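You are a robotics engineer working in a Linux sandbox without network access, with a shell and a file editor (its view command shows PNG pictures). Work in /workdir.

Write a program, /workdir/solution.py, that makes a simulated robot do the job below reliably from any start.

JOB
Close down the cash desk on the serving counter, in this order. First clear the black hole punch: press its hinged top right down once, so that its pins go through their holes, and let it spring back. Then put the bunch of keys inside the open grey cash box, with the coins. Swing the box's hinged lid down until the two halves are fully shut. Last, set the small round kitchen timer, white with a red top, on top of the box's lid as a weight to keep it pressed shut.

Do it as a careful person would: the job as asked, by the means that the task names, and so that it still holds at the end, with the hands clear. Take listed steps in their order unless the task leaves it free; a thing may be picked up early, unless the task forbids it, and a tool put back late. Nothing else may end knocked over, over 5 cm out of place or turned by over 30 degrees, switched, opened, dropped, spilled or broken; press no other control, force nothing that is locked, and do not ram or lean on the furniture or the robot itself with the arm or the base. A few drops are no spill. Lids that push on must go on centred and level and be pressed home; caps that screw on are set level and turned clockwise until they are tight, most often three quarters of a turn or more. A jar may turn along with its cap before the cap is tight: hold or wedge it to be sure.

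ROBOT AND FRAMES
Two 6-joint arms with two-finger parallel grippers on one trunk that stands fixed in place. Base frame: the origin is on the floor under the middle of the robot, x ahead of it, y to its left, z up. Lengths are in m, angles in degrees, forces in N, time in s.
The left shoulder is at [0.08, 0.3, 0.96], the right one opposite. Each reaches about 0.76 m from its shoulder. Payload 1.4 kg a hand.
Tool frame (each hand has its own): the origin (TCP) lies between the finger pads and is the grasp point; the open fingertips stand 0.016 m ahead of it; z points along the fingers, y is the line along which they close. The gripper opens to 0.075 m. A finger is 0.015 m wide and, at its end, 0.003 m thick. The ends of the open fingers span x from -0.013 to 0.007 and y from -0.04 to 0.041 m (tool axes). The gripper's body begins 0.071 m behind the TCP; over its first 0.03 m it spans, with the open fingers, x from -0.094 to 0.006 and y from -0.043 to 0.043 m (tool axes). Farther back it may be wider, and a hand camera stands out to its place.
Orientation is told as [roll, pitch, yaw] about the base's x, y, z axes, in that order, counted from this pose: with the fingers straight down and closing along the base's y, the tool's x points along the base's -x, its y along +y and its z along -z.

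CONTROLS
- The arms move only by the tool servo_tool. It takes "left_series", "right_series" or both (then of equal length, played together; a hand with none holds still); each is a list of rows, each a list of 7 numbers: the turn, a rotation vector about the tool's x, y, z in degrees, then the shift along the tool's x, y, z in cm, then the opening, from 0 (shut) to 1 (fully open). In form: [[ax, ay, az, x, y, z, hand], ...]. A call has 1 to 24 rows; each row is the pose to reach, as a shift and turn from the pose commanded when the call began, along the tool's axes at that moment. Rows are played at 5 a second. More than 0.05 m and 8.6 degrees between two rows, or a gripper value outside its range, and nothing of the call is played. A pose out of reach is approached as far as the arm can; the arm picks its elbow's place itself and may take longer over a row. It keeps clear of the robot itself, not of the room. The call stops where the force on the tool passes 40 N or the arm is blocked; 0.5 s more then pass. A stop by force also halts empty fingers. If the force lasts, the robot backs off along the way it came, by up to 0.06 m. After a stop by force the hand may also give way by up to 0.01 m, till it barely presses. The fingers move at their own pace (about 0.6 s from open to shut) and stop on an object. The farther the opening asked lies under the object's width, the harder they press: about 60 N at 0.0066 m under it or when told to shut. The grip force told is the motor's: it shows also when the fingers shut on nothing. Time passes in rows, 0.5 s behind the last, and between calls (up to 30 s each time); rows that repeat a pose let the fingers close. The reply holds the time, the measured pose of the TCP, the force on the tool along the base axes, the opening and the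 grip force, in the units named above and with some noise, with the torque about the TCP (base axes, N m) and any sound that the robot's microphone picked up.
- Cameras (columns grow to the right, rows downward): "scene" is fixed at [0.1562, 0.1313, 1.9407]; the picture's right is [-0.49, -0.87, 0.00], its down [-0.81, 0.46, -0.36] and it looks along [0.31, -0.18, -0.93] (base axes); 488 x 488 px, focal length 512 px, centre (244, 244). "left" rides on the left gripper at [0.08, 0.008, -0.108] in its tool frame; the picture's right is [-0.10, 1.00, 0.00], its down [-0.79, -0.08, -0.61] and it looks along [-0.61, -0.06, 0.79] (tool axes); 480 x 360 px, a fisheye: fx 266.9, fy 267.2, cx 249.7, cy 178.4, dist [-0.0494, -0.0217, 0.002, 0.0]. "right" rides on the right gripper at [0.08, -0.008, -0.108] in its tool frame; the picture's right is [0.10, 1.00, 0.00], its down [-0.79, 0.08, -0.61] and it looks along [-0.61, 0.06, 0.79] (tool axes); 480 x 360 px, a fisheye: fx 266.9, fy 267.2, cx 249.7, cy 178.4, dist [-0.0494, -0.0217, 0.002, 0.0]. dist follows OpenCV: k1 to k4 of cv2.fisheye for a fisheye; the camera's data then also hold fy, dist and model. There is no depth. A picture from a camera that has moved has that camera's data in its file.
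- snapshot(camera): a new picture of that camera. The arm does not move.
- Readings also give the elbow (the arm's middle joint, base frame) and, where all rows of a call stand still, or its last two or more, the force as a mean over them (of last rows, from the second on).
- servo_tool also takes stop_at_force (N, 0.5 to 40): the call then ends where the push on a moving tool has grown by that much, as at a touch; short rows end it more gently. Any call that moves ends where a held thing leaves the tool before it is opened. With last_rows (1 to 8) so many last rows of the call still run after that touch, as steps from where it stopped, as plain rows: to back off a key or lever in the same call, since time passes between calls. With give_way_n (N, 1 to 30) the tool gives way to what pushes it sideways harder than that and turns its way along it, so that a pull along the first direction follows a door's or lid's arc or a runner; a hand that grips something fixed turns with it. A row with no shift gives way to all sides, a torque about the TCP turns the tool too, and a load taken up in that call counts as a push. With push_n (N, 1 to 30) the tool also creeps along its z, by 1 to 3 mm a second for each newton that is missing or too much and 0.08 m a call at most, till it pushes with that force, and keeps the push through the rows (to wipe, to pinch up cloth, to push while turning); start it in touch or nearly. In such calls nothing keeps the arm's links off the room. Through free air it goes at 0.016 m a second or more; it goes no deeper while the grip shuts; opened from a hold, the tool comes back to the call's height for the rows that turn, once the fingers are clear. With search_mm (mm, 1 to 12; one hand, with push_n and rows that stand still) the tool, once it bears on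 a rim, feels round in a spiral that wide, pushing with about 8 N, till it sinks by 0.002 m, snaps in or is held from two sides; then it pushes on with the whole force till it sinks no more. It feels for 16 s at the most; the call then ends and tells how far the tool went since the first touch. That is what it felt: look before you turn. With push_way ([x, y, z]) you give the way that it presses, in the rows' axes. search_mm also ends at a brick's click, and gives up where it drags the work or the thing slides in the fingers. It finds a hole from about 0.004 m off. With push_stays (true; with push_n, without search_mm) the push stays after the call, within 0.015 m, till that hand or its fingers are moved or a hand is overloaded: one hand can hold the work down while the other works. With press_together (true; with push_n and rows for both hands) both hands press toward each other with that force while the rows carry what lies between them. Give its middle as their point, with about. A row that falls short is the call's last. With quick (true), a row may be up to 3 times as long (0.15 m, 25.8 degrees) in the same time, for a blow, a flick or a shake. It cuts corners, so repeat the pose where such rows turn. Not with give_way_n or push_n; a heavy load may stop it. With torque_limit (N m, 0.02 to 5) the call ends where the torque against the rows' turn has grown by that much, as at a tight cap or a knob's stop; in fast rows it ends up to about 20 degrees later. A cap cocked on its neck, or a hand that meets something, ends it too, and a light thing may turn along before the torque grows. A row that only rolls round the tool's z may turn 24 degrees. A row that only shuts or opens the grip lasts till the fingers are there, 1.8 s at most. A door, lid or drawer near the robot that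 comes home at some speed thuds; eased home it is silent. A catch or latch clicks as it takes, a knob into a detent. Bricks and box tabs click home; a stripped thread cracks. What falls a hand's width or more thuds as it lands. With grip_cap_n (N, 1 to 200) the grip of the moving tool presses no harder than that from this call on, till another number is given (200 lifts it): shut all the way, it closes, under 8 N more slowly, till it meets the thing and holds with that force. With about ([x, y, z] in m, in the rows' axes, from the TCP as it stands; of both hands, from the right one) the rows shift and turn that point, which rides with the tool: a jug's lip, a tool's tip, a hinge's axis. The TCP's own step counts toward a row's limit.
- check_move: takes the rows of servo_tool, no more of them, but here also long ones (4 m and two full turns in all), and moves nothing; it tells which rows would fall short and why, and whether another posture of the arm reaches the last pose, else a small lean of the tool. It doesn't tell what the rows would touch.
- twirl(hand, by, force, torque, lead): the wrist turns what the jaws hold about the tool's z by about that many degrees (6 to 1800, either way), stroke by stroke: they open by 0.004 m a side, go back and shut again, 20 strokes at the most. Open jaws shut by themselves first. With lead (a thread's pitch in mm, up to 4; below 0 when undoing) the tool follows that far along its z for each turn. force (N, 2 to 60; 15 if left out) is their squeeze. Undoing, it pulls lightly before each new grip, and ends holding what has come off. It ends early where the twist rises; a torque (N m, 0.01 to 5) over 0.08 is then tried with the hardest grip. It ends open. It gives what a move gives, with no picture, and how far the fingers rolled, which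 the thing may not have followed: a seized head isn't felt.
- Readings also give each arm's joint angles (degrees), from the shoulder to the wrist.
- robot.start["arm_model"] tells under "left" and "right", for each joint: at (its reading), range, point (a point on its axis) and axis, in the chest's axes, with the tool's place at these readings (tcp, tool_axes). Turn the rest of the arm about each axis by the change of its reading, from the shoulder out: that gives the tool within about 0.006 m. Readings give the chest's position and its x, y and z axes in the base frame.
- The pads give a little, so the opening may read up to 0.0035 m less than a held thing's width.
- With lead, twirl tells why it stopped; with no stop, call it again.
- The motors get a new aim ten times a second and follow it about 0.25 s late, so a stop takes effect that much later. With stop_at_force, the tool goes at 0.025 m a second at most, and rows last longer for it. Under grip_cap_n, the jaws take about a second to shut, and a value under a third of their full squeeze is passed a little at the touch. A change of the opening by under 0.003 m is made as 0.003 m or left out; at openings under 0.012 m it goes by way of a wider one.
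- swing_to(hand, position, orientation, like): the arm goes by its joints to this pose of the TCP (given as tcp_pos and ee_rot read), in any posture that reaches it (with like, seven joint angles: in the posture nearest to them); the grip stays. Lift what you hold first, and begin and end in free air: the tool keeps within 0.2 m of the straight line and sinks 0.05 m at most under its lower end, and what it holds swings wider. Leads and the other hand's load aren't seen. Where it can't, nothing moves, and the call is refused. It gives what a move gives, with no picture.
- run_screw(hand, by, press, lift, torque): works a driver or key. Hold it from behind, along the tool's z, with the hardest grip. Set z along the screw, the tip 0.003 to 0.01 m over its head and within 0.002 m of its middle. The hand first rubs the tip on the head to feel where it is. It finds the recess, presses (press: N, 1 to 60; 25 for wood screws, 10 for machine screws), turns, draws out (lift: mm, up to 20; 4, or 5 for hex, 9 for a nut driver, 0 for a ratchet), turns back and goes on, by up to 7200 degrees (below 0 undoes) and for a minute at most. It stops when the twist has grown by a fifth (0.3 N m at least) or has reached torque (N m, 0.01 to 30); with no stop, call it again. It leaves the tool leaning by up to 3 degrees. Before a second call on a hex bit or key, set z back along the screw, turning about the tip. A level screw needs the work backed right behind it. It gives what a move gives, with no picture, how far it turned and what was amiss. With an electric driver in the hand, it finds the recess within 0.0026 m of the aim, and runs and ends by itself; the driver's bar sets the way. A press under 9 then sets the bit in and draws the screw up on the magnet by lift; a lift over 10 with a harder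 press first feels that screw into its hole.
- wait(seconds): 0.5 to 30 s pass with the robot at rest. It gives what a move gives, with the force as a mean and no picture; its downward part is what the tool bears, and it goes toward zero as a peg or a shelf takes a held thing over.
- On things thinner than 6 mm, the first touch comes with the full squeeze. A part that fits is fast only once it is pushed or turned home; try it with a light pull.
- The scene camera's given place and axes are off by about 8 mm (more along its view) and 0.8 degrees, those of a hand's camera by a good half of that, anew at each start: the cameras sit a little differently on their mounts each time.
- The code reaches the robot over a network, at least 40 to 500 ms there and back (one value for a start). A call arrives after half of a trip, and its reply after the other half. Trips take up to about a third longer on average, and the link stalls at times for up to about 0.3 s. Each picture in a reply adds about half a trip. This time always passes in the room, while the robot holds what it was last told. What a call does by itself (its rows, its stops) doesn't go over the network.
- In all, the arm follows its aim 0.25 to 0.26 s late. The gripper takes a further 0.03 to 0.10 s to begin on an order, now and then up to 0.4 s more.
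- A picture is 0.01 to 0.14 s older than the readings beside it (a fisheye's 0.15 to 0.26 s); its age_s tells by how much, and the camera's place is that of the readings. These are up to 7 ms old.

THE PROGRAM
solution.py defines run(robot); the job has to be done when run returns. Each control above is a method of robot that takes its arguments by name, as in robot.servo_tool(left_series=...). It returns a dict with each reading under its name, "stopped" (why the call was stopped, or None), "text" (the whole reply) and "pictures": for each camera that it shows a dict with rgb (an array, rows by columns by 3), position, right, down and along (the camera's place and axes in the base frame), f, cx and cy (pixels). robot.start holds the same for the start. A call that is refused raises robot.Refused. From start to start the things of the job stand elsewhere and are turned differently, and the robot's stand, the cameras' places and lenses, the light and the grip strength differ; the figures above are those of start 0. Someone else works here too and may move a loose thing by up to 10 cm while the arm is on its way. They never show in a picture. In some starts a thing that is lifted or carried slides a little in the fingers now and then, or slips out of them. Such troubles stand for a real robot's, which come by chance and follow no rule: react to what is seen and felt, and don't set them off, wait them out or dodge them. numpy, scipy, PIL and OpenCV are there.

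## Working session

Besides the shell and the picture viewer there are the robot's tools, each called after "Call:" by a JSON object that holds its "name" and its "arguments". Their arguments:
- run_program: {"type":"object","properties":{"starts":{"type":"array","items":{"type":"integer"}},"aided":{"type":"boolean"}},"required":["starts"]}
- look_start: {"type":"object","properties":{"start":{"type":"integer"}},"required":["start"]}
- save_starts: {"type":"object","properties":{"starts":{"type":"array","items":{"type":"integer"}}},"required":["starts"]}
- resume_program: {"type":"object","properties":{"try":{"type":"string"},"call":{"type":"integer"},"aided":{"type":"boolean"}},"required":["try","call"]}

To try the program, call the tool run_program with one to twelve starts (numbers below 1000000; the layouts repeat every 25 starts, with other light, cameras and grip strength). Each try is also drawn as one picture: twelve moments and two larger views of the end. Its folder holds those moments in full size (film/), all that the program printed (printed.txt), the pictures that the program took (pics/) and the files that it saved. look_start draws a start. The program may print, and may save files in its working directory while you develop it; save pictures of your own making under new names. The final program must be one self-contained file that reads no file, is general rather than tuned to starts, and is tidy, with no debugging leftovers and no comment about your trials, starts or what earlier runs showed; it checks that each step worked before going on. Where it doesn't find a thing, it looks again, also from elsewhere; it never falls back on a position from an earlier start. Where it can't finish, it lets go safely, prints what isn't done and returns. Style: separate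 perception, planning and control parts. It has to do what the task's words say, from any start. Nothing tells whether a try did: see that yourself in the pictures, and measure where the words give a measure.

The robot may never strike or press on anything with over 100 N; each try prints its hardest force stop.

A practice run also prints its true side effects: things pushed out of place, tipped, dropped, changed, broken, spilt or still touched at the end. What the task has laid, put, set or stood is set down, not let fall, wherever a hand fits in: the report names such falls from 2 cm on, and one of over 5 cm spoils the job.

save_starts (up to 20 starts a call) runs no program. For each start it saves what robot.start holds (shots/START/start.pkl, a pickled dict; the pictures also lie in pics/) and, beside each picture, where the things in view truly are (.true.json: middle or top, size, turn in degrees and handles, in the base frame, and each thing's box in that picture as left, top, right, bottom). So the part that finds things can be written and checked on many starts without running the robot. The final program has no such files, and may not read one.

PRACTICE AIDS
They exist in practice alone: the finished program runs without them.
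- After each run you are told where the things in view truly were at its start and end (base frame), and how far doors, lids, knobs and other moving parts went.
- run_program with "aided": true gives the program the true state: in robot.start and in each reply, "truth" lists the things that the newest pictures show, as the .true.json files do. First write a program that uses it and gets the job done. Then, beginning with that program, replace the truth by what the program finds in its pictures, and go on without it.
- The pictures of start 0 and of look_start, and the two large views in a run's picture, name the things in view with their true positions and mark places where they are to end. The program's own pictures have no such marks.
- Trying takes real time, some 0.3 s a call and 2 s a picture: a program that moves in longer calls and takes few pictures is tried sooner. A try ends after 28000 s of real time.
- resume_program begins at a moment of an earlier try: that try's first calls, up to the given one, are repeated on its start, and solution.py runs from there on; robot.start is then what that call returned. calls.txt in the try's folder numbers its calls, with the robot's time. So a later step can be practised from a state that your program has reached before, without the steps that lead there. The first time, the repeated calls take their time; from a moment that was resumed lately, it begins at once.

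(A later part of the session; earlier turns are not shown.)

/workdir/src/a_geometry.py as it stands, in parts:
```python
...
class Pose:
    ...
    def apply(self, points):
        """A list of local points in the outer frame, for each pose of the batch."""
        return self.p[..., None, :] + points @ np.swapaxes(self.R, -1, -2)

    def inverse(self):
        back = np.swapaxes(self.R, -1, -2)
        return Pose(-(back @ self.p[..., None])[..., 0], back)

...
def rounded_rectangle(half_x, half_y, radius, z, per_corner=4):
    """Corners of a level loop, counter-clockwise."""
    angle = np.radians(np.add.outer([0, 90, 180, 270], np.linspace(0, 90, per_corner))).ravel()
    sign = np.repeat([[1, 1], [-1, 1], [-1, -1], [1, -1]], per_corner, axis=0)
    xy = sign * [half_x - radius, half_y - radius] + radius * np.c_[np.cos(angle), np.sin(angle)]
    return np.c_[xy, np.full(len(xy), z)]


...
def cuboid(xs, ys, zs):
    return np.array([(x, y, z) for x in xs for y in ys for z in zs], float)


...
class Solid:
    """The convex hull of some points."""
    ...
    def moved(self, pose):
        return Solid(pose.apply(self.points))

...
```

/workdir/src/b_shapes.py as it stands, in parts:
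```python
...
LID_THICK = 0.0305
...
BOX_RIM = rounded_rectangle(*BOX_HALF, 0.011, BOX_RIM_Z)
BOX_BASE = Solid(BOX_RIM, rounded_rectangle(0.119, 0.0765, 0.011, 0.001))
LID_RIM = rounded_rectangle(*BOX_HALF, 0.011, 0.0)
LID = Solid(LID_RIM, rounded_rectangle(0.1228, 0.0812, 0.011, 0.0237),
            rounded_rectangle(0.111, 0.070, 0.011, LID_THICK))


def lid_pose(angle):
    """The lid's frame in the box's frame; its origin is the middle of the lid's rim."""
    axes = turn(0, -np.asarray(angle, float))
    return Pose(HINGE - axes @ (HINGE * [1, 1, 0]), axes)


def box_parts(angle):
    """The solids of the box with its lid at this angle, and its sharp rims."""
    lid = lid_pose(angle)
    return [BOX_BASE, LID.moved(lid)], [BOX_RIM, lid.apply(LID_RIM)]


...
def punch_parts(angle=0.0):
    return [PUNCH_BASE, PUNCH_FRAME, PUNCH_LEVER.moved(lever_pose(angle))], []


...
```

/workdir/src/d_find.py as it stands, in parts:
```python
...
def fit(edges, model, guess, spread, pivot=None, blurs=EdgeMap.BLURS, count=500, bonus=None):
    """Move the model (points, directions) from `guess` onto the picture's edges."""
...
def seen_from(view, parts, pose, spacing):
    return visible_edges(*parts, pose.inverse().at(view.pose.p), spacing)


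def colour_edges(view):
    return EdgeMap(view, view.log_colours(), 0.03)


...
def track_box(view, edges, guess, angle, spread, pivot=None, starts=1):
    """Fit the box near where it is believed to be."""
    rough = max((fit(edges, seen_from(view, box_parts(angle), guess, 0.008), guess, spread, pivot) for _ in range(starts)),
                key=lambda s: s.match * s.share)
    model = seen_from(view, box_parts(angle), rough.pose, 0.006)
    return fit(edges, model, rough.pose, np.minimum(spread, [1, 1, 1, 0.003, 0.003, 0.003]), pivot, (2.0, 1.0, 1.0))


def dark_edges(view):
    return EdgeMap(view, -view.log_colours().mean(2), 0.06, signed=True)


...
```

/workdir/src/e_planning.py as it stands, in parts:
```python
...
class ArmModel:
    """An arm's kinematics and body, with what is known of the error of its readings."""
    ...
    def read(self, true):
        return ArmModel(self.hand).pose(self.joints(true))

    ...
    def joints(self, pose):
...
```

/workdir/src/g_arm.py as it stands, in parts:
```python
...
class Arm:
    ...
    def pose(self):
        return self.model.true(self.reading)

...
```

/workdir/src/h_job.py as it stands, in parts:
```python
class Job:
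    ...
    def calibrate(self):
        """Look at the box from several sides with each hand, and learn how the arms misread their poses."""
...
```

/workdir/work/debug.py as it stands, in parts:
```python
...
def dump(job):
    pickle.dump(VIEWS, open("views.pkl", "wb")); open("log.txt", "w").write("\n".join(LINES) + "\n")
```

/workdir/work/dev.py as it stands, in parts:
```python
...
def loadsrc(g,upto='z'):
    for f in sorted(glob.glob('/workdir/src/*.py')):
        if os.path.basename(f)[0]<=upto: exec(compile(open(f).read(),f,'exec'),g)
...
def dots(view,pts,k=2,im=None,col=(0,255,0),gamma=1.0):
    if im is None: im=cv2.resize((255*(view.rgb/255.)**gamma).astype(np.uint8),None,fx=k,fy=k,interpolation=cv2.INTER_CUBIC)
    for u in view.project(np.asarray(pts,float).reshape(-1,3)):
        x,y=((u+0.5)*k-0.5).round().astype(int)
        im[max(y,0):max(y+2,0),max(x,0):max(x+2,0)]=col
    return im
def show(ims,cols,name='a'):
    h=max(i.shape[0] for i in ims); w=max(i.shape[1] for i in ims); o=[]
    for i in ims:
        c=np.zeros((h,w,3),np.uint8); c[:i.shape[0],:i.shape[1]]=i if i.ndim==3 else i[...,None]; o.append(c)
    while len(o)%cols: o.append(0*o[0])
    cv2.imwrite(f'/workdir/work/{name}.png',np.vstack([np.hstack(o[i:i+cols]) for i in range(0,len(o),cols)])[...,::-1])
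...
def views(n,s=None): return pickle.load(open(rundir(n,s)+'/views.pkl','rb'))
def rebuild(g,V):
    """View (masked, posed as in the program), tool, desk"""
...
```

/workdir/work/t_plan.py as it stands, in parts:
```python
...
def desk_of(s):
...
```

```bash
cd /workdir; cat src/g_arm.py src/h_job.py; cat work/build.sh work/debug.py work/dev.py work/sheet.py work/t_plan.py work/t_view.py work/t_punch.py
```

```text
# ======================================================================================
# Control
# ======================================================================================

class Trouble(Exception):
    """A step cannot go on as planned."""


class Arm:
    """Moves one arm and keeps its last readings."""

    def __init__(self, robot, hand):
        self.robot, self.hand = robot, hand
        self.model = ArmModel(hand)
        self.reply = robot.start
        self.aim = self.reading
        self.opening = FULL_OPENING
        first_view = View(robot.start["pictures"][hand])
        self.told_mount = self.reading.inverse() @ first_view.pose
        self.mount = find_mount(first_view, self.reading, self.width)
        self.heard = ""

    @property
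    def reading(self):
        axes = Rotation.from_euler("xyz", self.reply[f"{self.hand}_ee_rot"], degrees=True).as_matrix()
        return Pose(np.array(self.reply[f"{self.hand}_tcp_pos"]), axes @ FINGERS_DOWN)

    @property
    def pose(self):
        return self.model.true(self.reading)

    @property
    def width(self):
        return self.reply[f"{self.hand}_width"]

    @property
    def force(self):
        return np.array(self.reply[f"{self.hand}_contact_force"])

    def play(self, aims, opening=None, **options):
        """Command these poses, row by row; tells whether all rows ran."""
        if opening is not None:
            self.opening = opening
        for first in range(0, len(aims), 24):
            part = aims[first:first + 24]
            steps = [self.aim.inverse() @ aim for aim in part]
            rows = [[*to_rotvec(s.R).tolist(), *(100 * s.p).tolist(), float(self.opening / FULL_OPENING)] for s in steps]
            self.reply = self.robot.servo_tool(**{f"{self.hand}_series": rows}, **options)
            self.heard += "".join(line for line in self.reply["text"].splitlines() if line.startswith("heard"))
            self.aim = self.reading if self.reply["stopped"] else part[-1]
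            if self.reply["stopped"]:
                return False
        return True

    def follow(self, poses, step=0.008, opening=None, rest=1):
        """Go through these true poses on straight lines."""
        aims = [self.aim]
        for pose in poses:
            aims += between(aims[-1], self.model.read(pose), step, min(600 * step, 7.5))
        if not self.play(aims[1:] + aims[-1:] * rest, opening):
            raise Trouble(f"the {self.hand} arm was stopped: {self.reply['stopped']}")

    def travel(self, goal, blocks, opening=None, load=None):
        """Go to `goal` through free air."""
        corners = plan_route(self.model, self.pose, goal, max(self.width, opening or 0.0), blocks, load)
        if corners is None:
            raise Trouble(f"the {self.hand} arm has no free way")
        for leg in zip(corners, corners[1:]):
            count = 1 + int(np.linalg.norm((leg[1] - leg[0]) * JOINT_LEVERS) / 0.02 + np.abs(leg[1] - leg[0]).max() / 20)
            self.follow(self.model.pose(joint_path(np.array(leg), count)), 0.028, opening)

    def settle(self, goal, tolerance=0.002):
        """Take out what friction in the joints leaves between the tool and its goal."""
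        for _ in range(3):
            miss, swing = goal.p - self.pose.p, to_rotvec(goal.R @ self.pose.R.T)
            if np.linalg.norm(miss) < tolerance and np.linalg.norm(swing) < 1.0:
                break
            self.play(between(self.aim, Pose(self.aim.p + 0.7 * miss, from_rotvec(0.7 * swing) @ self.aim.R), 0.008, 3.0))

    def slide(self, goal):
        """Make a short, straight move to `goal`, and stop short rather than force it."""
        while True:
            miss = goal.p - self.pose.p
            shift = miss * min(1.0, 0.025 / (np.linalg.norm(miss) + 1e-9))
            before = self.pose.p
            ran = self.play(between(self.aim, Pose(self.aim.p + shift, goal.R @ self.pose.R.T @ self.aim.R), 0.007, 3.0))
            if not ran or np.linalg.norm(before + shift - self.pose.p) > 0.014:
                raise Trouble(f"the {self.hand} hand met something on its way")
            if np.linalg.norm(miss) <= 0.025:
                return

    def sink(self, goal, depth, enough, step=0.004, slope=np.zeros(3)):
        """Go down in small steps over `goal`, at most to `depth` below it, till enough(lag, below) holds.

        `lag` is how far the tool has stayed behind its command, `below` how far it is under the goal.
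        """
        first = self.pose.p[2] - self.aim.p[2]
        for _ in range(40):
            below = goal.p[2] - self.pose.p[2]
            lag = self.pose.p[2] - self.aim.p[2] - first
            log("    sink", f"below {1000 * below:.1f} lag {1000 * lag:.1f}", self.force, 1000 * (goal.p + slope * max(below, 0) - self.pose.p)[:2])
            if enough(lag, below):
                return True
            if below >= depth:
                return False
            aside = (goal.p + slope * max(below, 0) - self.pose.p) * [0.4, 0.4, 0]
            if not self.play(between(self.aim, self.aim.shifted(aside - step * UP), 0.004, 3.0)):
                return False
        return False

    def grip(self, opening, force=200):
        self.play([self.aim] * 3, opening, grip_cap_n=force)

    def view(self):
        """A new picture of the hand's camera, with its own fingers masked."""
        view = View(self.robot.snapshot(camera=self.hand)["pictures"][self.hand])
        tool = self.model.true(view.pose @ self.told_mount.inverse())
        view.pose = tool @ self.mount
        view.cover([solid.moved(tool) for solid in hand_solids(self.width)], 4)
        return view, tool


class Job:
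    """The four steps, each with its looks, its checks and its retries."""
    SURE = {"box": 0.38, "punch": 0.25, "timer": 0.3, "keys": 0.24}

    def __init__(self, robot):
        self.robot = robot
        self.arms = {hand: Arm(robot, hand) for hand in SIDES}
        self.desk = Desk()
        self.scene_fix = standing(0, 0, 0)
        self.carried = None

    # ---- Looking ---------------------------------------------------------------------

    def scene_view(self):
        view = View(self.robot.snapshot(camera="scene")["pictures"]["scene"])
        view.pose = self.scene_fix @ view.pose
        for arm in self.arms.values():
            view.cover([solid.moved(arm.pose) for solid in hand_solids(arm.width)], 3)
            view.cover_balls(*arm.model.balls(arm.pose))
        return view

    def note(self, name, sighting):
        """Believe a sighting if it is good enough."""
        log("  see", name, 1000 * sighting.pose.p, f"{sighting.pose.yaw:.1f} match {sighting.match:.2f} share {sighting.share:.2f}")
        if sighting.merit < self.SURE[name]:
            return False
        setattr(self.desk, name, sighting.pose)
        self.desk.extend()
        return True

    def hide_box(self, view):
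        view.cover([part.moved(self.desk.box) for part in box_parts(self.desk.lid)[0]], 1)

    def survey(self):
        """Find the things from above, with both arms out of the way."""
        self.park()
        view = self.scene_view()
        edges = colour_edges(view)
        desk = self.desk
        box, desk.lid = find_box(view, edges, desk.box)
        if not self.note("box", box):
            raise Trouble("the cash box is not seen")
        desk.box = upright(box.pose, COUNTER_Z)
        correction = desk.box @ box.pose.inverse()
        view.pose, self.scene_fix = correction @ view.pose, correction @ self.scene_fix
        self.hide_box(view)
        self.note("punch", find_punch(view))
        self.note("timer", find_timer(view, COUNTER_Z))
        self.note("keys", find_keys(view, edges, COUNTER_Z))

    def calibrate(self):
        """Look at the box from several sides with each hand, and learn how the arms misread their poses."""
        desk, looks = self.desk, []
        rims = np.vstack([sample_line(rim, 0.04, True)[0] for rim in box_parts(desk.lid)[1]])
        box = desk.box
        desk.doubt = 0.015
        for hand, arm in self.arms.items():
            good = 0
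            for pose in plan_views(arm.model, desk, desk.box.apply(rims), (0.08, 0.22), 6):
                arm.travel(pose, desk.in_transit())
                view, tool = arm.view()
                spread = [1.5] * 3 + [0.005] * 3 if good else [2.5] * 3 + [0.012] * 3
                seen = track_box(view, colour_edges(view), box, desk.lid, spread, tool.p, starts=3)
                look = (hand, arm.model.joints(tool), seen.pose.inverse() @ tool)
                models, place, misfit = calibrate(looks + [look], desk.box)
                log("  cal", hand, f"match {seen.match:.2f} share {seen.share:.2f} misfit {misfit:.1f}", 1000 * place.p[:2], models[hand].joint_error)
                if seen.merit > 0.43 and misfit < 4.5:
                    looks.append(look)
                    arm.model, box, good = models[hand], place, good + 1
                if good == 3:
                    break
            self.park()
            if good < 2:
                raise Trouble(f"the {hand} camera does not find the box where it was")
        models, box, _ = calibrate(looks, desk.box)
        for hand, arm in self.arms.items():
            arm.model = models[hand]
        correction = box @ desk.box.inverse()
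        self.scene_fix = correction @ self.scene_fix
        self.desk = Desk(box, desk.lid, *(None if pose is None else correction @ pose for pose in (desk.punch, desk.timer, desk.keys)))
        self.desk.extend()

    def look_at(self, arm, name):
        """Look at a thing with a hand's camera; tells whether it was found."""
        view, tool = arm.view()
        known = getattr(self.desk, name)
        if name == "box":
            spread = [0.7, 0.7, 1.2, 0.005, 0.005, 0.003]
            return self.note(name, track_box(view, colour_edges(view), upright(known, COUNTER_Z), self.desk.lid, spread, tool.p))
        self.hide_box(view)
        if name == "punch":
            return self.note(name, track_punch(view, upright(known, COUNTER_Z)))
        if name == "timer":
            return self.note(name, find_timer(view, COUNTER_Z, 0.002))
        return self.note(name, find_keys(view, colour_edges(view), COUNTER_Z, 0.001))

    def search_for(self, name):
        """Look for a thing that the scene camera misses, all round the box."""
        for side in (-1, 1) if name == "keys" else (1, -1):
            arm = self.arms["left" if side > 0 else "right"]
            self.park(but=arm)
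            for across in (0.24, 0.36):
                patch = circle(0.08, 0.0, 8) + [0.52, self.desk.box.p[1] + side * across, COUNTER_Z]
                for pose in plan_views(arm.model, self.desk, patch, (0.12, 0.2), 2):
                    arm.travel(pose, self.desk.in_transit(), FULL_OPENING)
                    if self.look_at(arm, name):
                        return
        raise Trouble(f"the {name} cannot be found")

    # ---- Moving ----------------------------------------------------------------------

    def park(self, but=None):
        for hand, arm in self.arms.items():
            rest = Pose(np.array([0.23, 0.42 * SIDES[hand], 1.02]), pointing(20 * SIDES[hand], 15))
            if arm is but or apart(arm.pose, rest)[0] < 0.04:
                continue
            if arm.pose.p[2] < COUNTER_Z + 0.03 and self.desk.box is None:
                arm.follow([arm.pose.shifted([-0.02, 0, 0.04]), rest], 0.025)
            else:
                arm.travel(rest, self.desk.in_transit(), FULL_OPENING)

    def close_in(self, name, planner, opening):
        """Bring a hand to the first pose of the best plan for a thing, and fit the plan to what the hand sees."""
        if getattr(self.desk, name) is None:
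            self.search_for(name)
        arms = self.arms.values()
        for allowed in (0.004, 0.008, 0.012, 0.012):
            plan = cheapest(planner(arm.model, self.desk) for arm in arms)
            if plan.poses is None:
                raise Trouble(f"no hand can get at the {name}")
            arm, believed = self.arms[plan.hand], getattr(self.desk, name)
            log("  plan", name, plan.hand, f"cost {plan.cost:.1f}", arm.model.joints(plan.poses[-1]))
            self.park(but=arm)
            arm.travel(plan.poses[0], self.desk.in_transit(), opening)
            if not self.look_at(arm, name):
                setattr(self.desk, name, believed if name == "box" else None)
                raise Trouble(f"the {name} is not where it was")
            seen = getattr(self.desk, name)
            shift, swing = apart(seen, believed)
            if shift < allowed and swing < 6:
                return arm, seen @ believed.inverse() @ plan.poses
        raise Trouble(f"the {name} keeps changing its place")

    # ---- The steps -------------------------------------------------------------------

    def clear_punch(self):
        arm, (_, over, touch, pressed) = self.close_in("punch", plan_punch_press, 0.0)
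        arm.slide(over)
        arm.settle(over)
        stroke = pressed.p - touch.p
        arm.sink(touch, 0.04, lambda lag, below: arm.force[2] > 31, 0.008, stroke / -stroke[2])
        arm.follow([over], 0.008)
        arm.follow([over.backed(0.03)])

    def stow_keys(self):
        arm, (above, _, grasp) = self.close_in("keys", plan_key_grasp, KEY_OPENING)
        arm.slide(grasp.shifted(0.014 * UP))
        arm.settle(grasp.shifted(0.012 * UP))
        if not arm.sink(grasp, 0.014, lambda lag, below: lag > 0.006):
            raise Trouble("the fingers do not find the counter")
        arm.grip(0.0)
        keys_in_tool = grasp.inverse() @ self.desk.keys
        log("  grip", arm.width)
        arm.follow([grasp.shifted(0.012 * UP), above])
        log("  lifted", arm.width)
        arm.view()
        if arm.width < 0.006:
            raise Trouble("the fingers missed the keys")
        load = keys_in_tool.apply(KEY_OUTLINE)
        plan = plan_key_drop(arm.model, self.desk, keys_in_tool)
        arm.travel(plan.poses[0], self.desk.in_transit(), load=load)
        believed = self.desk.box
        self.look_at(arm, "box")
        over, _, down = self.desk.box @ believed.inverse() @ plan.poses
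        arm.slide(down.shifted(unit(over.p - down.p) * 0.012))
        arm.sink(down, -0.002, lambda lag, below: lag > 0.006)
        log("  release", arm.width)
        arm.grip(min(arm.width + 0.012, FULL_OPENING))
        arm.follow([over])
        arm.view()
        self.desk.keys = None

    def shut_lid(self):
        arm, poses = self.close_in("box", plan_lid_swing, FULL_OPENING)
        arm.slide(poses[1])
        arm.view()
        for i in range(2, len(poses.p), 2):
            arm.follow(poses[i:i + 2], 0.008, rest=0)
            log("   lid", 1000 * (poses[i:i + 2][-1].p - arm.pose.p), arm.force, arm.heard)
            self.scene_view()
        self.desk.lid = 0.0
        arm, (above, over, touch, _) = self.close_in("box", plan_lid_press, 0.0)
        arm.slide(over)
        arm.sink(touch, 0.03, lambda lag, below: lag > 0.03, 0.008)
        log("  pressed", arm.heard)
        arm.follow([over, above])

    def weight_lid(self):
        arm, (_, _, grasp, lifted) = self.close_in("timer", plan_timer_grasp, FULL_OPENING)
        arm.slide(grasp.backed(0.045))
        arm.settle(grasp.backed(0.045))
        arm.slide(grasp)
        arm.settle(grasp, 0.003)
        arm.grip(0.0, 30)
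        log("  grip", arm.width, 1000 * (grasp.p - arm.pose.p))
        timer_in_tool = arm.pose.inverse() @ self.desk.timer
        timer_in_tool.p[1] = 0.0
        self.desk.timer = None
        arm.follow([lifted, lifted.shifted(0.01 * UP)])
        arm.view()
        plan = plan_timer_drop(arm.model, self.desk, timer_in_tool)
        arm.travel(plan.poses[0], self.desk.in_transit(), load=timer_in_tool.apply(TIMER.points[::3]))
        believed = self.desk.box
        self.look_at(arm, "box")
        over, down, _, clear = self.desk.box @ believed.inverse() @ plan.poses
        arm.slide(down.shifted(0.014 * UP))
        arm.settle(down.shifted(0.012 * UP))
        arm.sink(down, 0.014, lambda lag, below: lag > 0.006)
        arm.grip(FULL_OPENING)
        self.desk.timer = arm.pose @ timer_in_tool
        arm.follow([arm.pose.shifted(0.002 * UP), clear])
        arm.view()


def run(robot):
    job = Job(robot)
    watch(job)
    try:
        job.survey()
        job.calibrate()
        for step in (job.clear_punch, job.stow_keys, job.shut_lid, job.weight_lid):
            log(step.__name__)
            step()
        job.park()
        job.scene_view()
    finally:
        dump(job)
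cd /workdir; cat src/*.py work/debug.py > solution.py; python3 -c "import ast;ast.parse(open('solution.py').read())"; python3 -m pyflakes solution.py 2>/dev/null | head


import pickle, copy
np.set_printoptions(precision=1, suppress=True, linewidth=200)
VIEWS, LINES, CLOCK = [], [], [0]
def log(*a):
    line = " ".join(f"{x:.4g}" if isinstance(x, float) else str(x) for x in a)
    LINES.append(f"[{CLOCK[0]}] " + line)
    if not line.startswith("  "): print(LINES[-1])
def watch(job):
    class Spy:
        def __init__(s, r): s.r = r; s.start = r.start; s.Refused = r.Refused
        def __getattr__(s, n):
            def f(**k):
                CLOCK[0] += 1; r = getattr(s.r, n)(**k)
                if r.get("stopped"): log("STOPPED", r["stopped"])
                for l in r.get("text", "").splitlines():
                    if l.startswith("heard"): log(l)
                if n == "snapshot":
                    c = k["camera"]; a = job.arms.get(c)
                    VIEWS.append(dict(n=CLOCK[0], cam=c, pic=r["pictures"][c], truth=r.get("truth"), fix=(job.scene_fix.p, job.scene_fix.R),
                        desk={k: (v.p, v.R) if isinstance(v, Pose) else v for k, v in vars(job.desk).items()},
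                        arms={h: dict(read=(a.reading.p, a.reading.R), err=a.model.joint_error, base=a.model.base, width=a.width,
                                      mount=(a.mount.p, a.mount.R), told=(a.told_mount.p, a.told_mount.R)) for h, a in job.arms.items()}))
                return r
            return f
    job.robot = Spy(job.robot)
    for a in job.arms.values(): a.robot = job.robot
def dump(job):
    pickle.dump(VIEWS, open("views.pkl", "wb")); open("log.txt", "w").write("\n".join(LINES) + "\n")
import sys,pickle,json,glob,time,os
import numpy as np, cv2
sys.path.insert(0,'/workdir/work')
def loadsrc(g,upto='z'):
    for f in sorted(glob.glob('/workdir/src/*.py')):
        if os.path.basename(f)[0]<=upto: exec(compile(open(f).read(),f,'exec'),g)
def start(s): return pickle.load(open(f'/workdir/shots/{s}/start.pkl','rb'))
def things(lst):
    o={'coins':[]}
    for t in lst:
        if t['name']=='coin': o['coins'].append(t['centre'])
        elif 'centre' in t: o[t['name']]=t
    return o
def true(s): return things(json.load(open(f'/workdir/shots/{s}/pics/000_scene.true.json'))['things'])
def log(n): return pickle.load(open(glob.glob(f'/workdir/runs/{n:03d}_*/log.pkl')[0],'rb'))
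def dots(view,pts,k=2,im=None,col=(0,255,0),gamma=1.0):
    if im is None: im=cv2.resize((255*(view.rgb/255.)**gamma).astype(np.uint8),None,fx=k,fy=k,interpolation=cv2.INTER_CUBIC)
    for u in view.project(np.asarray(pts,float).reshape(-1,3)):
        x,y=((u+0.5)*k-0.5).round().astype(int)
        im[max(y,0):max(y+2,0),max(x,0):max(x+2,0)]=col
    return im
def show(ims,cols,name='a'):
    h=max(i.shape[0] for i in ims); w=max(i.shape[1] for i in ims); o=[]
    for i in ims:
        c=np.zeros((h,w,3),np.uint8); c[:i.shape[0],:i.shape[1]]=i if i.ndim==3 else i[...,None]; o.append(c)
    while len(o)%cols: o.append(0*o[0])
    cv2.imwrite(f'/workdir/work/{name}.png',np.vstack([np.hstack(o[i:i+cols]) for i in range(0,len(o),cols)])[...,::-1])
def rundir(n,s=None): return glob.glob(f'/workdir/runs/{n:03d}_start{"*" if s is None else s}')[0]
def views(n,s=None): return pickle.load(open(rundir(n,s)+'/views.pkl','rb'))
def rebuild(g,V):
    """View (masked, posed as in the program), tool, desk"""
    Pose=g['Pose']; v=g['View'](V['pic']); d=g['Desk'](**{k:(Pose(*x) if isinstance(x,tuple) else x) for k,x in V['desk'].items()})
    ms={}
    for h,a in V['arms'].items():
        m=g['ArmModel'](h,a['err']); m.base=a['base']; ms[h]=m
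    if V['cam']=='scene':
        v.pose=Pose(*V['fix'])@v.pose
        for h,a in V['arms'].items():
            t=ms[h].true(Pose(*a['read'])); v.cover([s.moved(t) for s in g['hand_solids'](a['width'])],3); v.cover_balls(*ms[h].balls(t))
        return v,None,d
    a=V['arms'][V['cam']]; t=ms[V['cam']].true(v.pose@Pose(*a['told']).inverse()); v.pose=t@Pose(*a['mount'])
    v.cover([s.moved(t) for s in g['hand_solids'](a['width'])],4)
    return v,t,d
def log(*a): pass
import sys,cv2,numpy as np,glob,os
def sheet(files,out,cols=3,w=600,flip=True):
    ims=[]
    for f in files:
        im=cv2.imread(f)
        if flip and 'scene' not in f and 'pics/' in f: im=im[::-1,::-1].copy()
        h=int(w*0.75)
        s=min(w/im.shape[1],h/im.shape[0]) if any('scene' not in x for x in files) else w/im.shape[1]
        if all('scene' in x for x in files): h=w
        im=cv2.resize(im,None,fx=s,fy=s,interpolation=cv2.INTER_CUBIC if s>1 else cv2.INTER_AREA)
        c=np.zeros((h,w,3),np.uint8); c[:im.shape[0],:im.shape[1]]=im[:h,:w]
        cv2.putText(c,os.path.basename(f)[:-4],(3,16),0,0.55,(0,255,0),1)
        ims.append(c)
    while len(ims)%cols: ims.append(0*ims[0])
    cv2.imwrite(out,np.vstack([np.hstack(ims[i:i+cols]) for i in range(0,len(ims),cols)]))
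if __name__=='__main__':
    d=glob.glob(f'/workdir/runs/{int(sys.argv[1]):03d}_*')[0]
    cols=int(sys.argv[2]); w=int(sys.argv[3])
    fs=sorted(glob.glob(d+'/pics/*.png'))
    if len(sys.argv)>4:
        if sys.argv[4].isdigit(): fs=[f for n in sys.argv[4:] for f in fs if int(os.path.basename(f).split('_')[0])==int(n)]
        else: fs=[f for f in fs if any(k in os.path.basename(f) for k in sys.argv[4:])]
    sheet(fs,'/workdir/work/a.png',cols,w)
from dev import *; loadsrc(globals(),'f')
np.set_printoptions(precision=0,suppress=True,linewidth=200)
def desk_of(s):
    T=true(s)
    for h in ('left','right'):
        f=f'/workdir/shots/{s}/pics/000_{h}.true.json'
        T={**things(json.load(open(f))['things']),**T}
    for k in (s+25,s-25):
        if 0<=k<40: T={**true(k),**T}
    P=lambda n,y=0: standing(*T[n]['centre'][:2],.88,T[n]['yaw']+y) if n in T else None
    d=Desk(P('cash box'),LID_OPEN,P('hole punch',90),P('kitchen timer'),P('bunch of keys')); d.extend(); return d
A={h:ArmModel(h) for h in SIDES}
def tilt(P): return np.degrees(np.arccos(-P.R[...,2,2]))
if __name__=='__main__':
  for s in map(int,sys.argv[2:]):
    d=desk_of(s); t=time.time(); o=f'{s:2d} yaw {d.box.yaw:4.0f}'
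    if 'p' in sys.argv[1]:
        p=cheapest(plan_punch_press(a,d) for a in A.values()); o+=f' | punch {p.hand[0]} {p.cost:.1f} t{tilt(p.poses[2]):.0f}'
    if 'k' in sys.argv[1] and d.keys is not None:
        p=plan_key_grasp(A['right'],d); g=p.poses[2]; k=g.inverse()@d.keys
        q=plan_key_drop(A['right'],d,k)
        o+=f' | keys {p.cost:.1f} t{tilt(g):.0f} tw{(k.inverse().yaw+90)%180-90:.0f} ln{np.degrees(g.R[2,1]):.0f} drop {q.cost:.1f} t{tilt(q.poses[2]):.0f} {1000*d.box.inverse().at(q.poses[2].p)[:2]}'
    if 't' in sys.argv[1] and d.timer is not None:
        d.lid=0
        for p in [cheapest(plan_timer_grasp(a,d) for a in A.values())]:
            a=A.get(p.hand)
            if np.isfinite(p.cost):
                q=plan_timer_drop(a,d,p.poses[2].inverse()@d.timer)
                o+=f' | timer {a.hand[0]} {p.cost:.1f} t{tilt(p.poses[2]):.0f} h{1000*(p.poses[2].p[2]-.88):.0f} {1000*d.box.inverse().at(q.poses[1].p)[:2]}'
        d.lid=105
    if 'l' in sys.argv[1]:
        p=cheapest(plan_lid_swing(a,d) for a in A.values()); q=A[p.hand].joints(p.poses)
        o+=f' | lid {p.hand[0]} {p.cost:.1f} n{len(q)} {q[1,3:]} {q[-3,3:]}'
        d.lid=0; p=cheapest(plan_lid_press(a,d) for a in A.values()); o+=f' press {p.hand[0]} {p.cost:.1f} t{tilt(p.poses[2]):.0f}'; d.lid=105
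    print(o,f'{time.time()-t:.0f}s',flush=True)
from t_plan import *
for s in range(0,25):
    d=desk_of(s); d.doubt=.015; rims=d.box.apply(np.vstack([sample_line(rim, 0.04, True)[0] for rim in box_parts(105)[1]])); t=time.time()
    o=f'{s} {d.box.yaw:.0f}'
    for h,a in A.items():
        P=stack(plan_views(a,d,rims,(.08,.22),3)); o+=f' | {100*share_in_view(d,P,rims)} {a.joints(P)[:,4]}'
    print(o,f'{time.time()-t:.1f}')
from dev import *; loadsrc(globals(),'f')
VV=views(8); V=VV[-1]; v,t,d=rebuild(globals(),V); ims=[]
g=upright(d.punch,.88)
for E in (dark_edges(v),colour_edges(v),):
    M=seen_from(v,punch_parts(),g,.003); s=fit(E,M,g,[1,1,3,.008,.008,.012]); print(s.pose.p,s.pose.yaw,s.match)
    M=seen_from(v,punch_parts(),s.pose,.003); s=fit(E,M,s.pose,[1,1,3,.004,.004,.004]); print(s.pose.p,s.pose.yaw,s.match)
    ims.append(dots(v,s.pose.apply(M[0]),3,gamma=.6)[::-1,::-1][450:1000,380:950])
for V in VV[1:3]:
    v,t,d=rebuild(globals(),V); s=track_box(v,colour_edges(v),d.box,105,[2.5]*3+[.012]*3,t.p,3); print(s.pose.p,s.match)
    ims.append(dots(v,s.pose.apply(seen_from(v,box_parts(105),s.pose,.004)[0]),1.7,gamma=.6)[::-1,::-1])
show(ims,2)
```

View /workdir/start0/pics/000_scene.png

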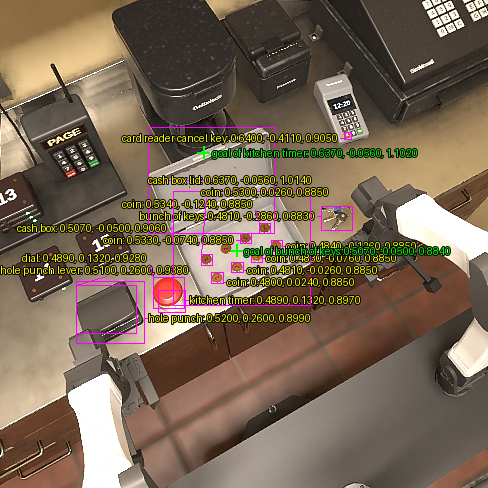

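```bash
cd /workdir/work; export OMP_NUM_THREADS=1; python3 t_punch.py; cat ../runs/008*/log.txt; ls ../runs ../runs/008*
```

```text
[0.52076268 0.21773706 0.90333498] -2.870462740448753 0.21993689103560013
[0.52069879 0.21829807 0.90246769] -1.9957731129240657 0.2227671725078694
[0.52427683 0.22105711 0.88771308] -1.953755633647965 0.3519097593821347
[0.52420161 0.22157562 0.88691322] -1.8380702182521313 0.38707795211572965
[ 0.50912563 -0.09811756  0.85981688] 0.5019015931246573
[ 0.50472084 -0.08635486  0.88329795] 0.5645249081354071
[0] mount 0.5257
[0] mount 0.5347
[3]   see box [489.2 -94.6 882.6] 7.2 match 0.54 share 1.00
[3]   see punch [499.4 203.8 880. ] 0.1 match 0.47 share 1.00
[3]   see timer [471.4  73.8 880. ] 0.0 match 0.67 share 0.47
[3]   see keys [ 451.9 -450.2  880. ] -10.0 match 0.41 share 1.00
[6]   cal left match 0.50 share 0.98 misfit 0.4 [492.4 -92.5] [-0.2 -2.3 -1.3  3.5  0.7 -0.1]
[8]   cal left match 0.56 share 0.87 misfit 1.8 [498.6 -92.2] [-0.3 -2.1 -0.   1.9  0.4 -0.1]
[10]   cal left match 0.50 share 0.93 misfit 1.8 [500.2 -92. ] [-0.2 -1.7 -0.4  1.8  0.4  0.1]
[15]   cal right match 0.57 share 0.97 misfit 1.8 [502.6 -90.7] [-0.2  0.2  0.5  1.4  0.3 -1.8]
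[18]   cal right match 0.56 share 0.78 misfit 1.8 [504.1 -89.6] [-0.5  0.3  0.2  1.5  0.6 -1.5]
[21]   cal right match 0.58 share 0.81 misfit 1.8 [504.1 -88.7] [-0.3  0.2  0.8  0.9  0.7 -1.9]
[23] clear_punch
[23]   plan punch left cost 0.8 [-12.5  33.   73.4  61.9  -0.4   0. ]
[26]   see punch [532.7 222.5 879.7] -2.4 match 0.19 share 0.91
../runs:
003_start0
004_start0
005_start14
006_start14
007_start0
007_start3
008_start5

../runs/008_start5:
calls.txt
film
film.png
log.txt
pics
printed.txt
solution.py
views.pkl
```

View /workdir/work/a.png

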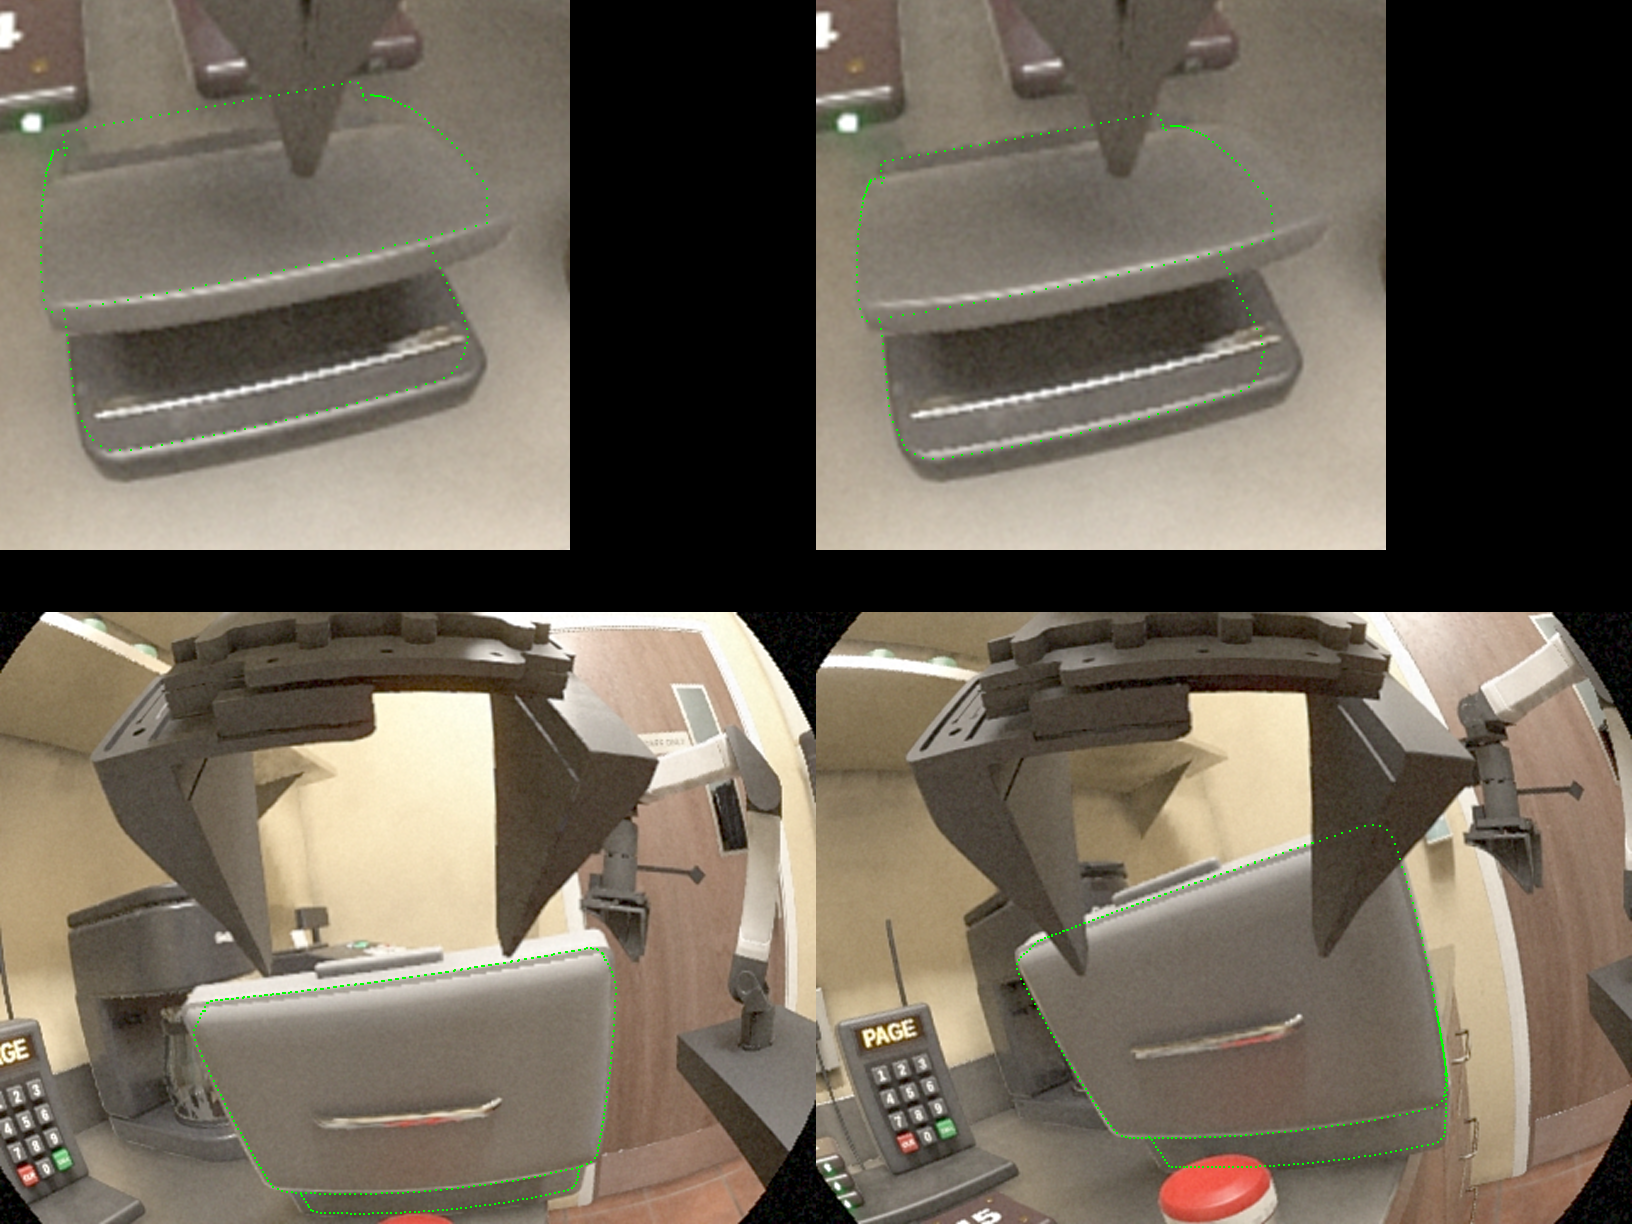

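```bash
cd /workdir/work; export OMP_NUM_THREADS=1; cat > t_back.py <<'E'
from dev import *; loadsrc(globals(),'f')
np.set_printoptions(precision=1,suppress=True,linewidth=200)
VV=views(8); ims=[]
HANDLE=Solid(cuboid((-.045,.045),(-.002,.002),(LID_THICK+.005,LID_THICK+.009)))
def box_parts(angle):
    lid = lid_pose(angle)
    return [BOX_BASE, LID.moved(lid), HANDLE.moved(lid)], [BOX_RIM, lid.apply(LID_RIM), lid.apply(rounded_rectangle(0.1228, 0.0812, 0.011, 0.0237))]
for V in VV[1:7]:
    v,t,d=rebuild(globals(),V); E=colour_edges(v)
    for k in range(3):
        s=track_box(v,E,d.box,105,[2.5]*3+[.012]*3,t.p,3); print(1000*s.pose.p,round(s.match,2),end=' | ')
    print()
    ims.append(dots(v,s.pose.apply(seen_from(v,box_parts(105),s.pose,.004)[0]),2,gamma=.6)[::-1,::-1][250:,100:900])
show(ims,2)
E
python3 t_back.py
```

```text
[508.  -82.6 861.9] 0.52 | [508.  -82.4 862. ] 0.52 | [508.1 -82.5 861.9] 0.52 | 
[503.5 -76.6 881.7] 0.55 | [503.4 -77.  881.3] 0.55 | [503.4 -77.  881.6] 0.55 | 
[495.7 -76.9 879.8] 0.54 | [495.7 -76.9 879.8] 0.54 | [495.8 -77.  879.9] 0.54 | 
[517.7 -81.8 893.6] 0.57 | [517.8 -81.8 893.4] 0.57 | [517.7 -81.7 893.5] 0.57 | 
[504.  -87.5 874.6] 0.56 | [503.9 -87.4 874.4] 0.56 | [503.9 -87.3 874.4] 0.56 | 
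[506.  -92.2 880.8] 0.57 | [505.8 -92.3 880.8] 0.57 | [505.9 -92.3 880.8] 0.57 | 
```

View /workdir/work/a.png

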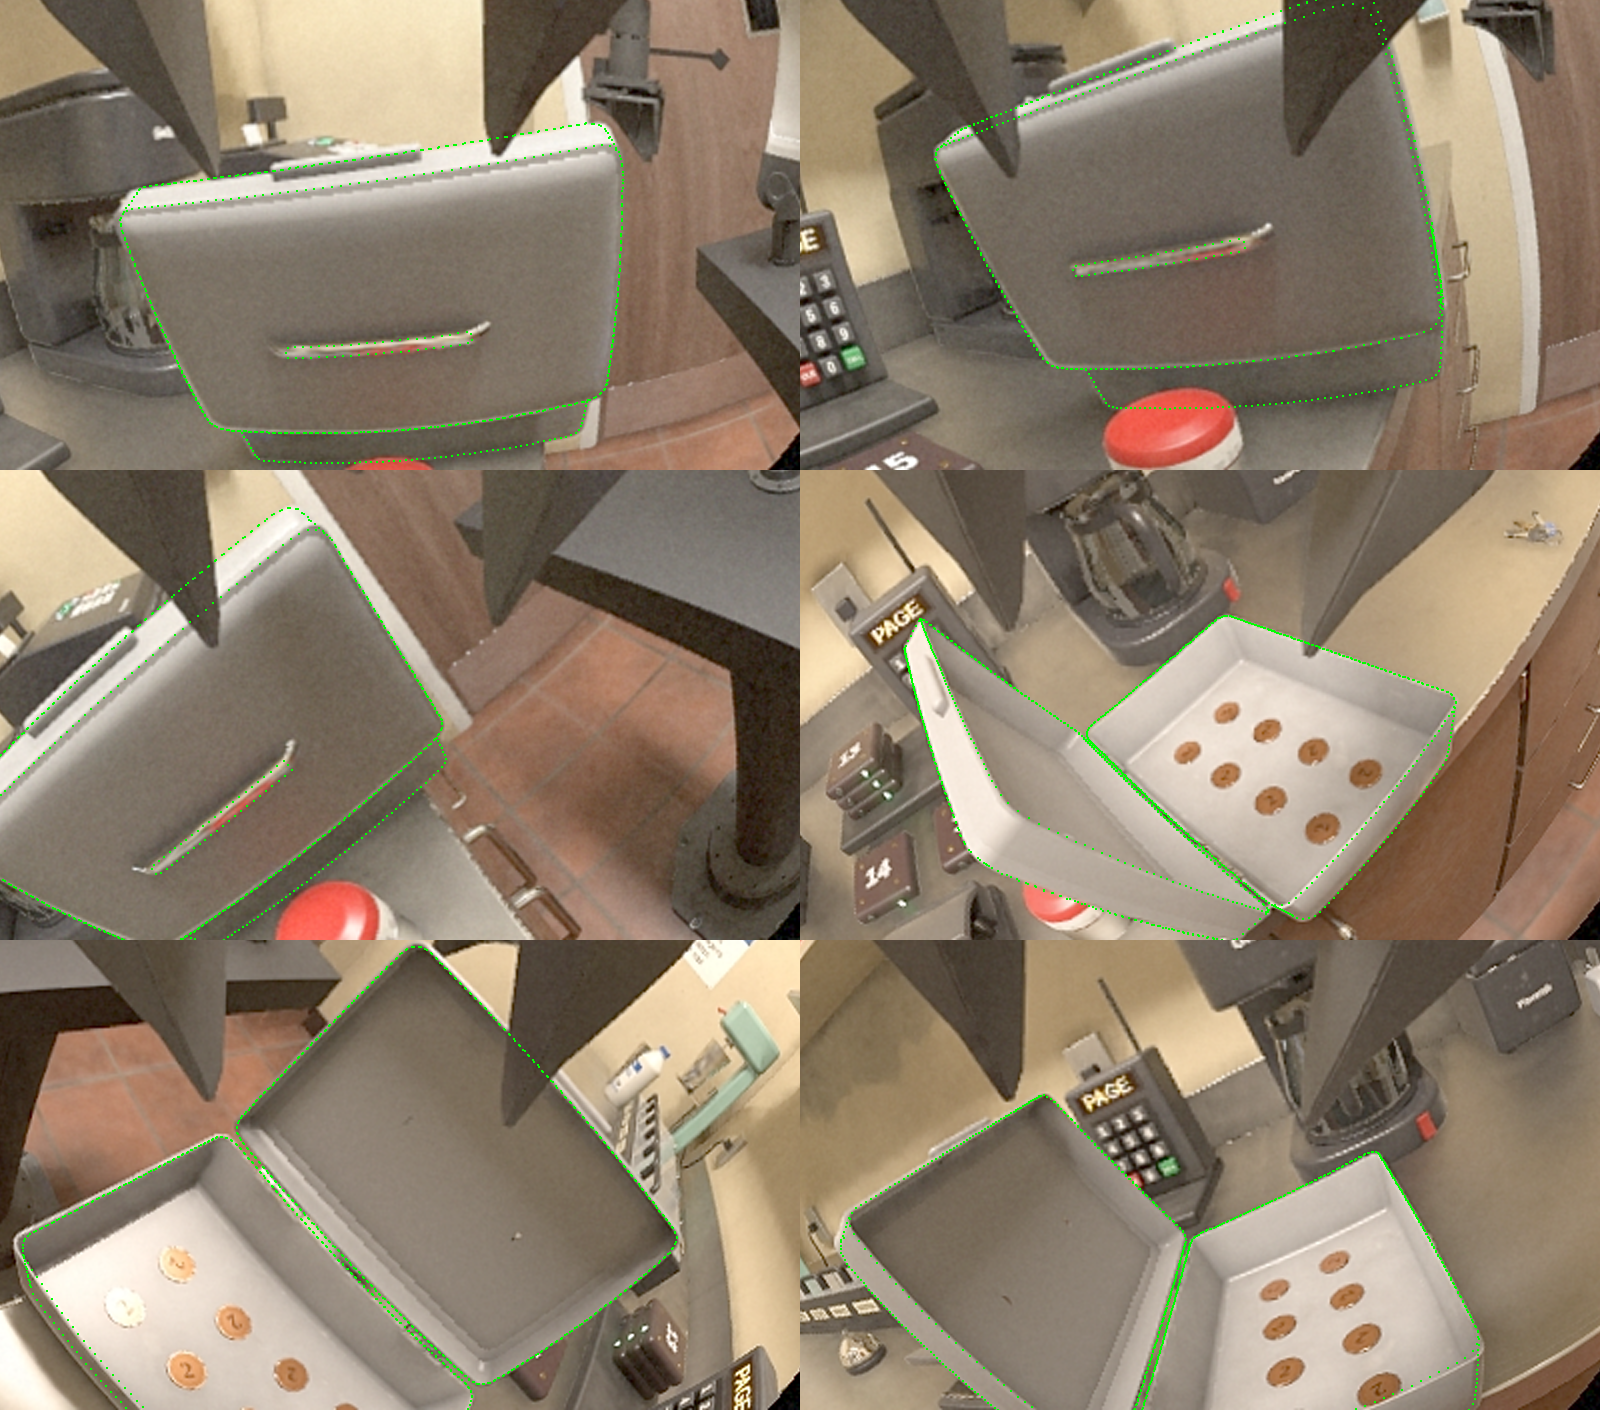

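```bash
cd /workdir/work; export OMP_NUM_THREADS=1; python3 - <<'E'
import re
p='/workdir/src/b_shapes.py'; s=open(p).read()
s=s.replace('''LID = Solid(LID_RIM, rounded_rectangle(0.1228, 0.0812, 0.011, 0.0237),
            rounded_rectangle(0.111, 0.070, 0.011, LID_THICK))
''','''LID_SHOULDER = rounded_rectangle(0.1228, 0.0812, 0.011, 0.0237)
LID = Solid(LID_RIM, LID_SHOULDER, rounded_rectangle(0.111, 0.070, 0.011, LID_THICK))
HANDLE = Solid(cuboid((-0.045, 0.045), (-0.002, 0.002), (LID_THICK + 0.005, LID_THICK + 0.009)))
''')
s=s.replace('''    return [BOX_BASE, LID.moved(lid)], [BOX_RIM, lid.apply(LID_RIM)]''','''    return [BOX_BASE, LID.moved(lid), HANDLE.moved(lid)], [BOX_RIM, lid.apply(LID_RIM), lid.apply(LID_SHOULDER)]''')
open(p,'w').write(s)
E
cat > t_back.py <<'E'
from t_plan import *
np.set_printoptions(precision=1,suppress=True,linewidth=200)
VV=views(8); ims=[]; looks=[]
D=desk_of(5); print('true',1000*D.box.p,D.box.yaw,1000*D.punch.p,D.punch.yaw)
for V in VV[1:7]:
    v,t,d=rebuild(globals(),V); E=colour_edges(v); h=V['cam']
    s=track_box(v,E,d.box,105,[2.5]*3+[.012]*3,t.p,3)
    m=ArmModel(h,V['arms'][h]['err']); m.base=V['arms'][h]['base']
    looks.append((h,m.joints(t),s.pose.inverse()@t))
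M,box,mis=calibrate(looks,d.box); print(1000*box.p,box.yaw,mis,[(m.joint_error,1000*m.base) for m in M.values()])
V=VV[-1]; V['arms']['left']['err']=M['left'].joint_error; V['arms']['left']['base']=M['left'].base
v,t,d=rebuild(globals(),V)
g=box@D.box.inverse()@D.punch
ims.append(dots(v,g.apply(seen_from(v,punch_parts(),g,.003)[0]),3,gamma=.6)[::-1,::-1][450:1000,380:950])
pickle.dump((V,(g.p,g.R)),open('punchview.pkl','wb'))
for E in (dark_edges(v),colour_edges(v),):
    Mo=seen_from(v,punch_parts(),g,.003); s=fit(E,Mo,g,[1,1,3,.006,.006,.005]); print(1000*(s.pose.p-g.p),s.pose.yaw,s.match)
    ims.append(dots(v,s.pose.apply(Mo[0]),3,gamma=.6)[::-1,::-1][450:1000,380:950])
show(ims,3)
E
python3 t_back.py
```

```text
true [509. -90. 880.] 7.0 [520. 210. 880.] 0.0
[509.1 -94.9 880. ] 6.837260440543292 1.450344618446655 [(array([ 0.5, -0.1,  0.6, -2.7, -2.6,  1.6]), array([ 54.3, 305.6, 958.3])), (array([-0.8,  0.3,  0.7,  0.9,  0.7, -1.9]), array([  60.6, -305.5,  961.4]))]
[ 1.9  2.1 -0.7] -0.24833161883854263 0.23034565198367044
[ 9.1  1.6 -1. ] -0.20752985009999736 0.3117417151774835
```

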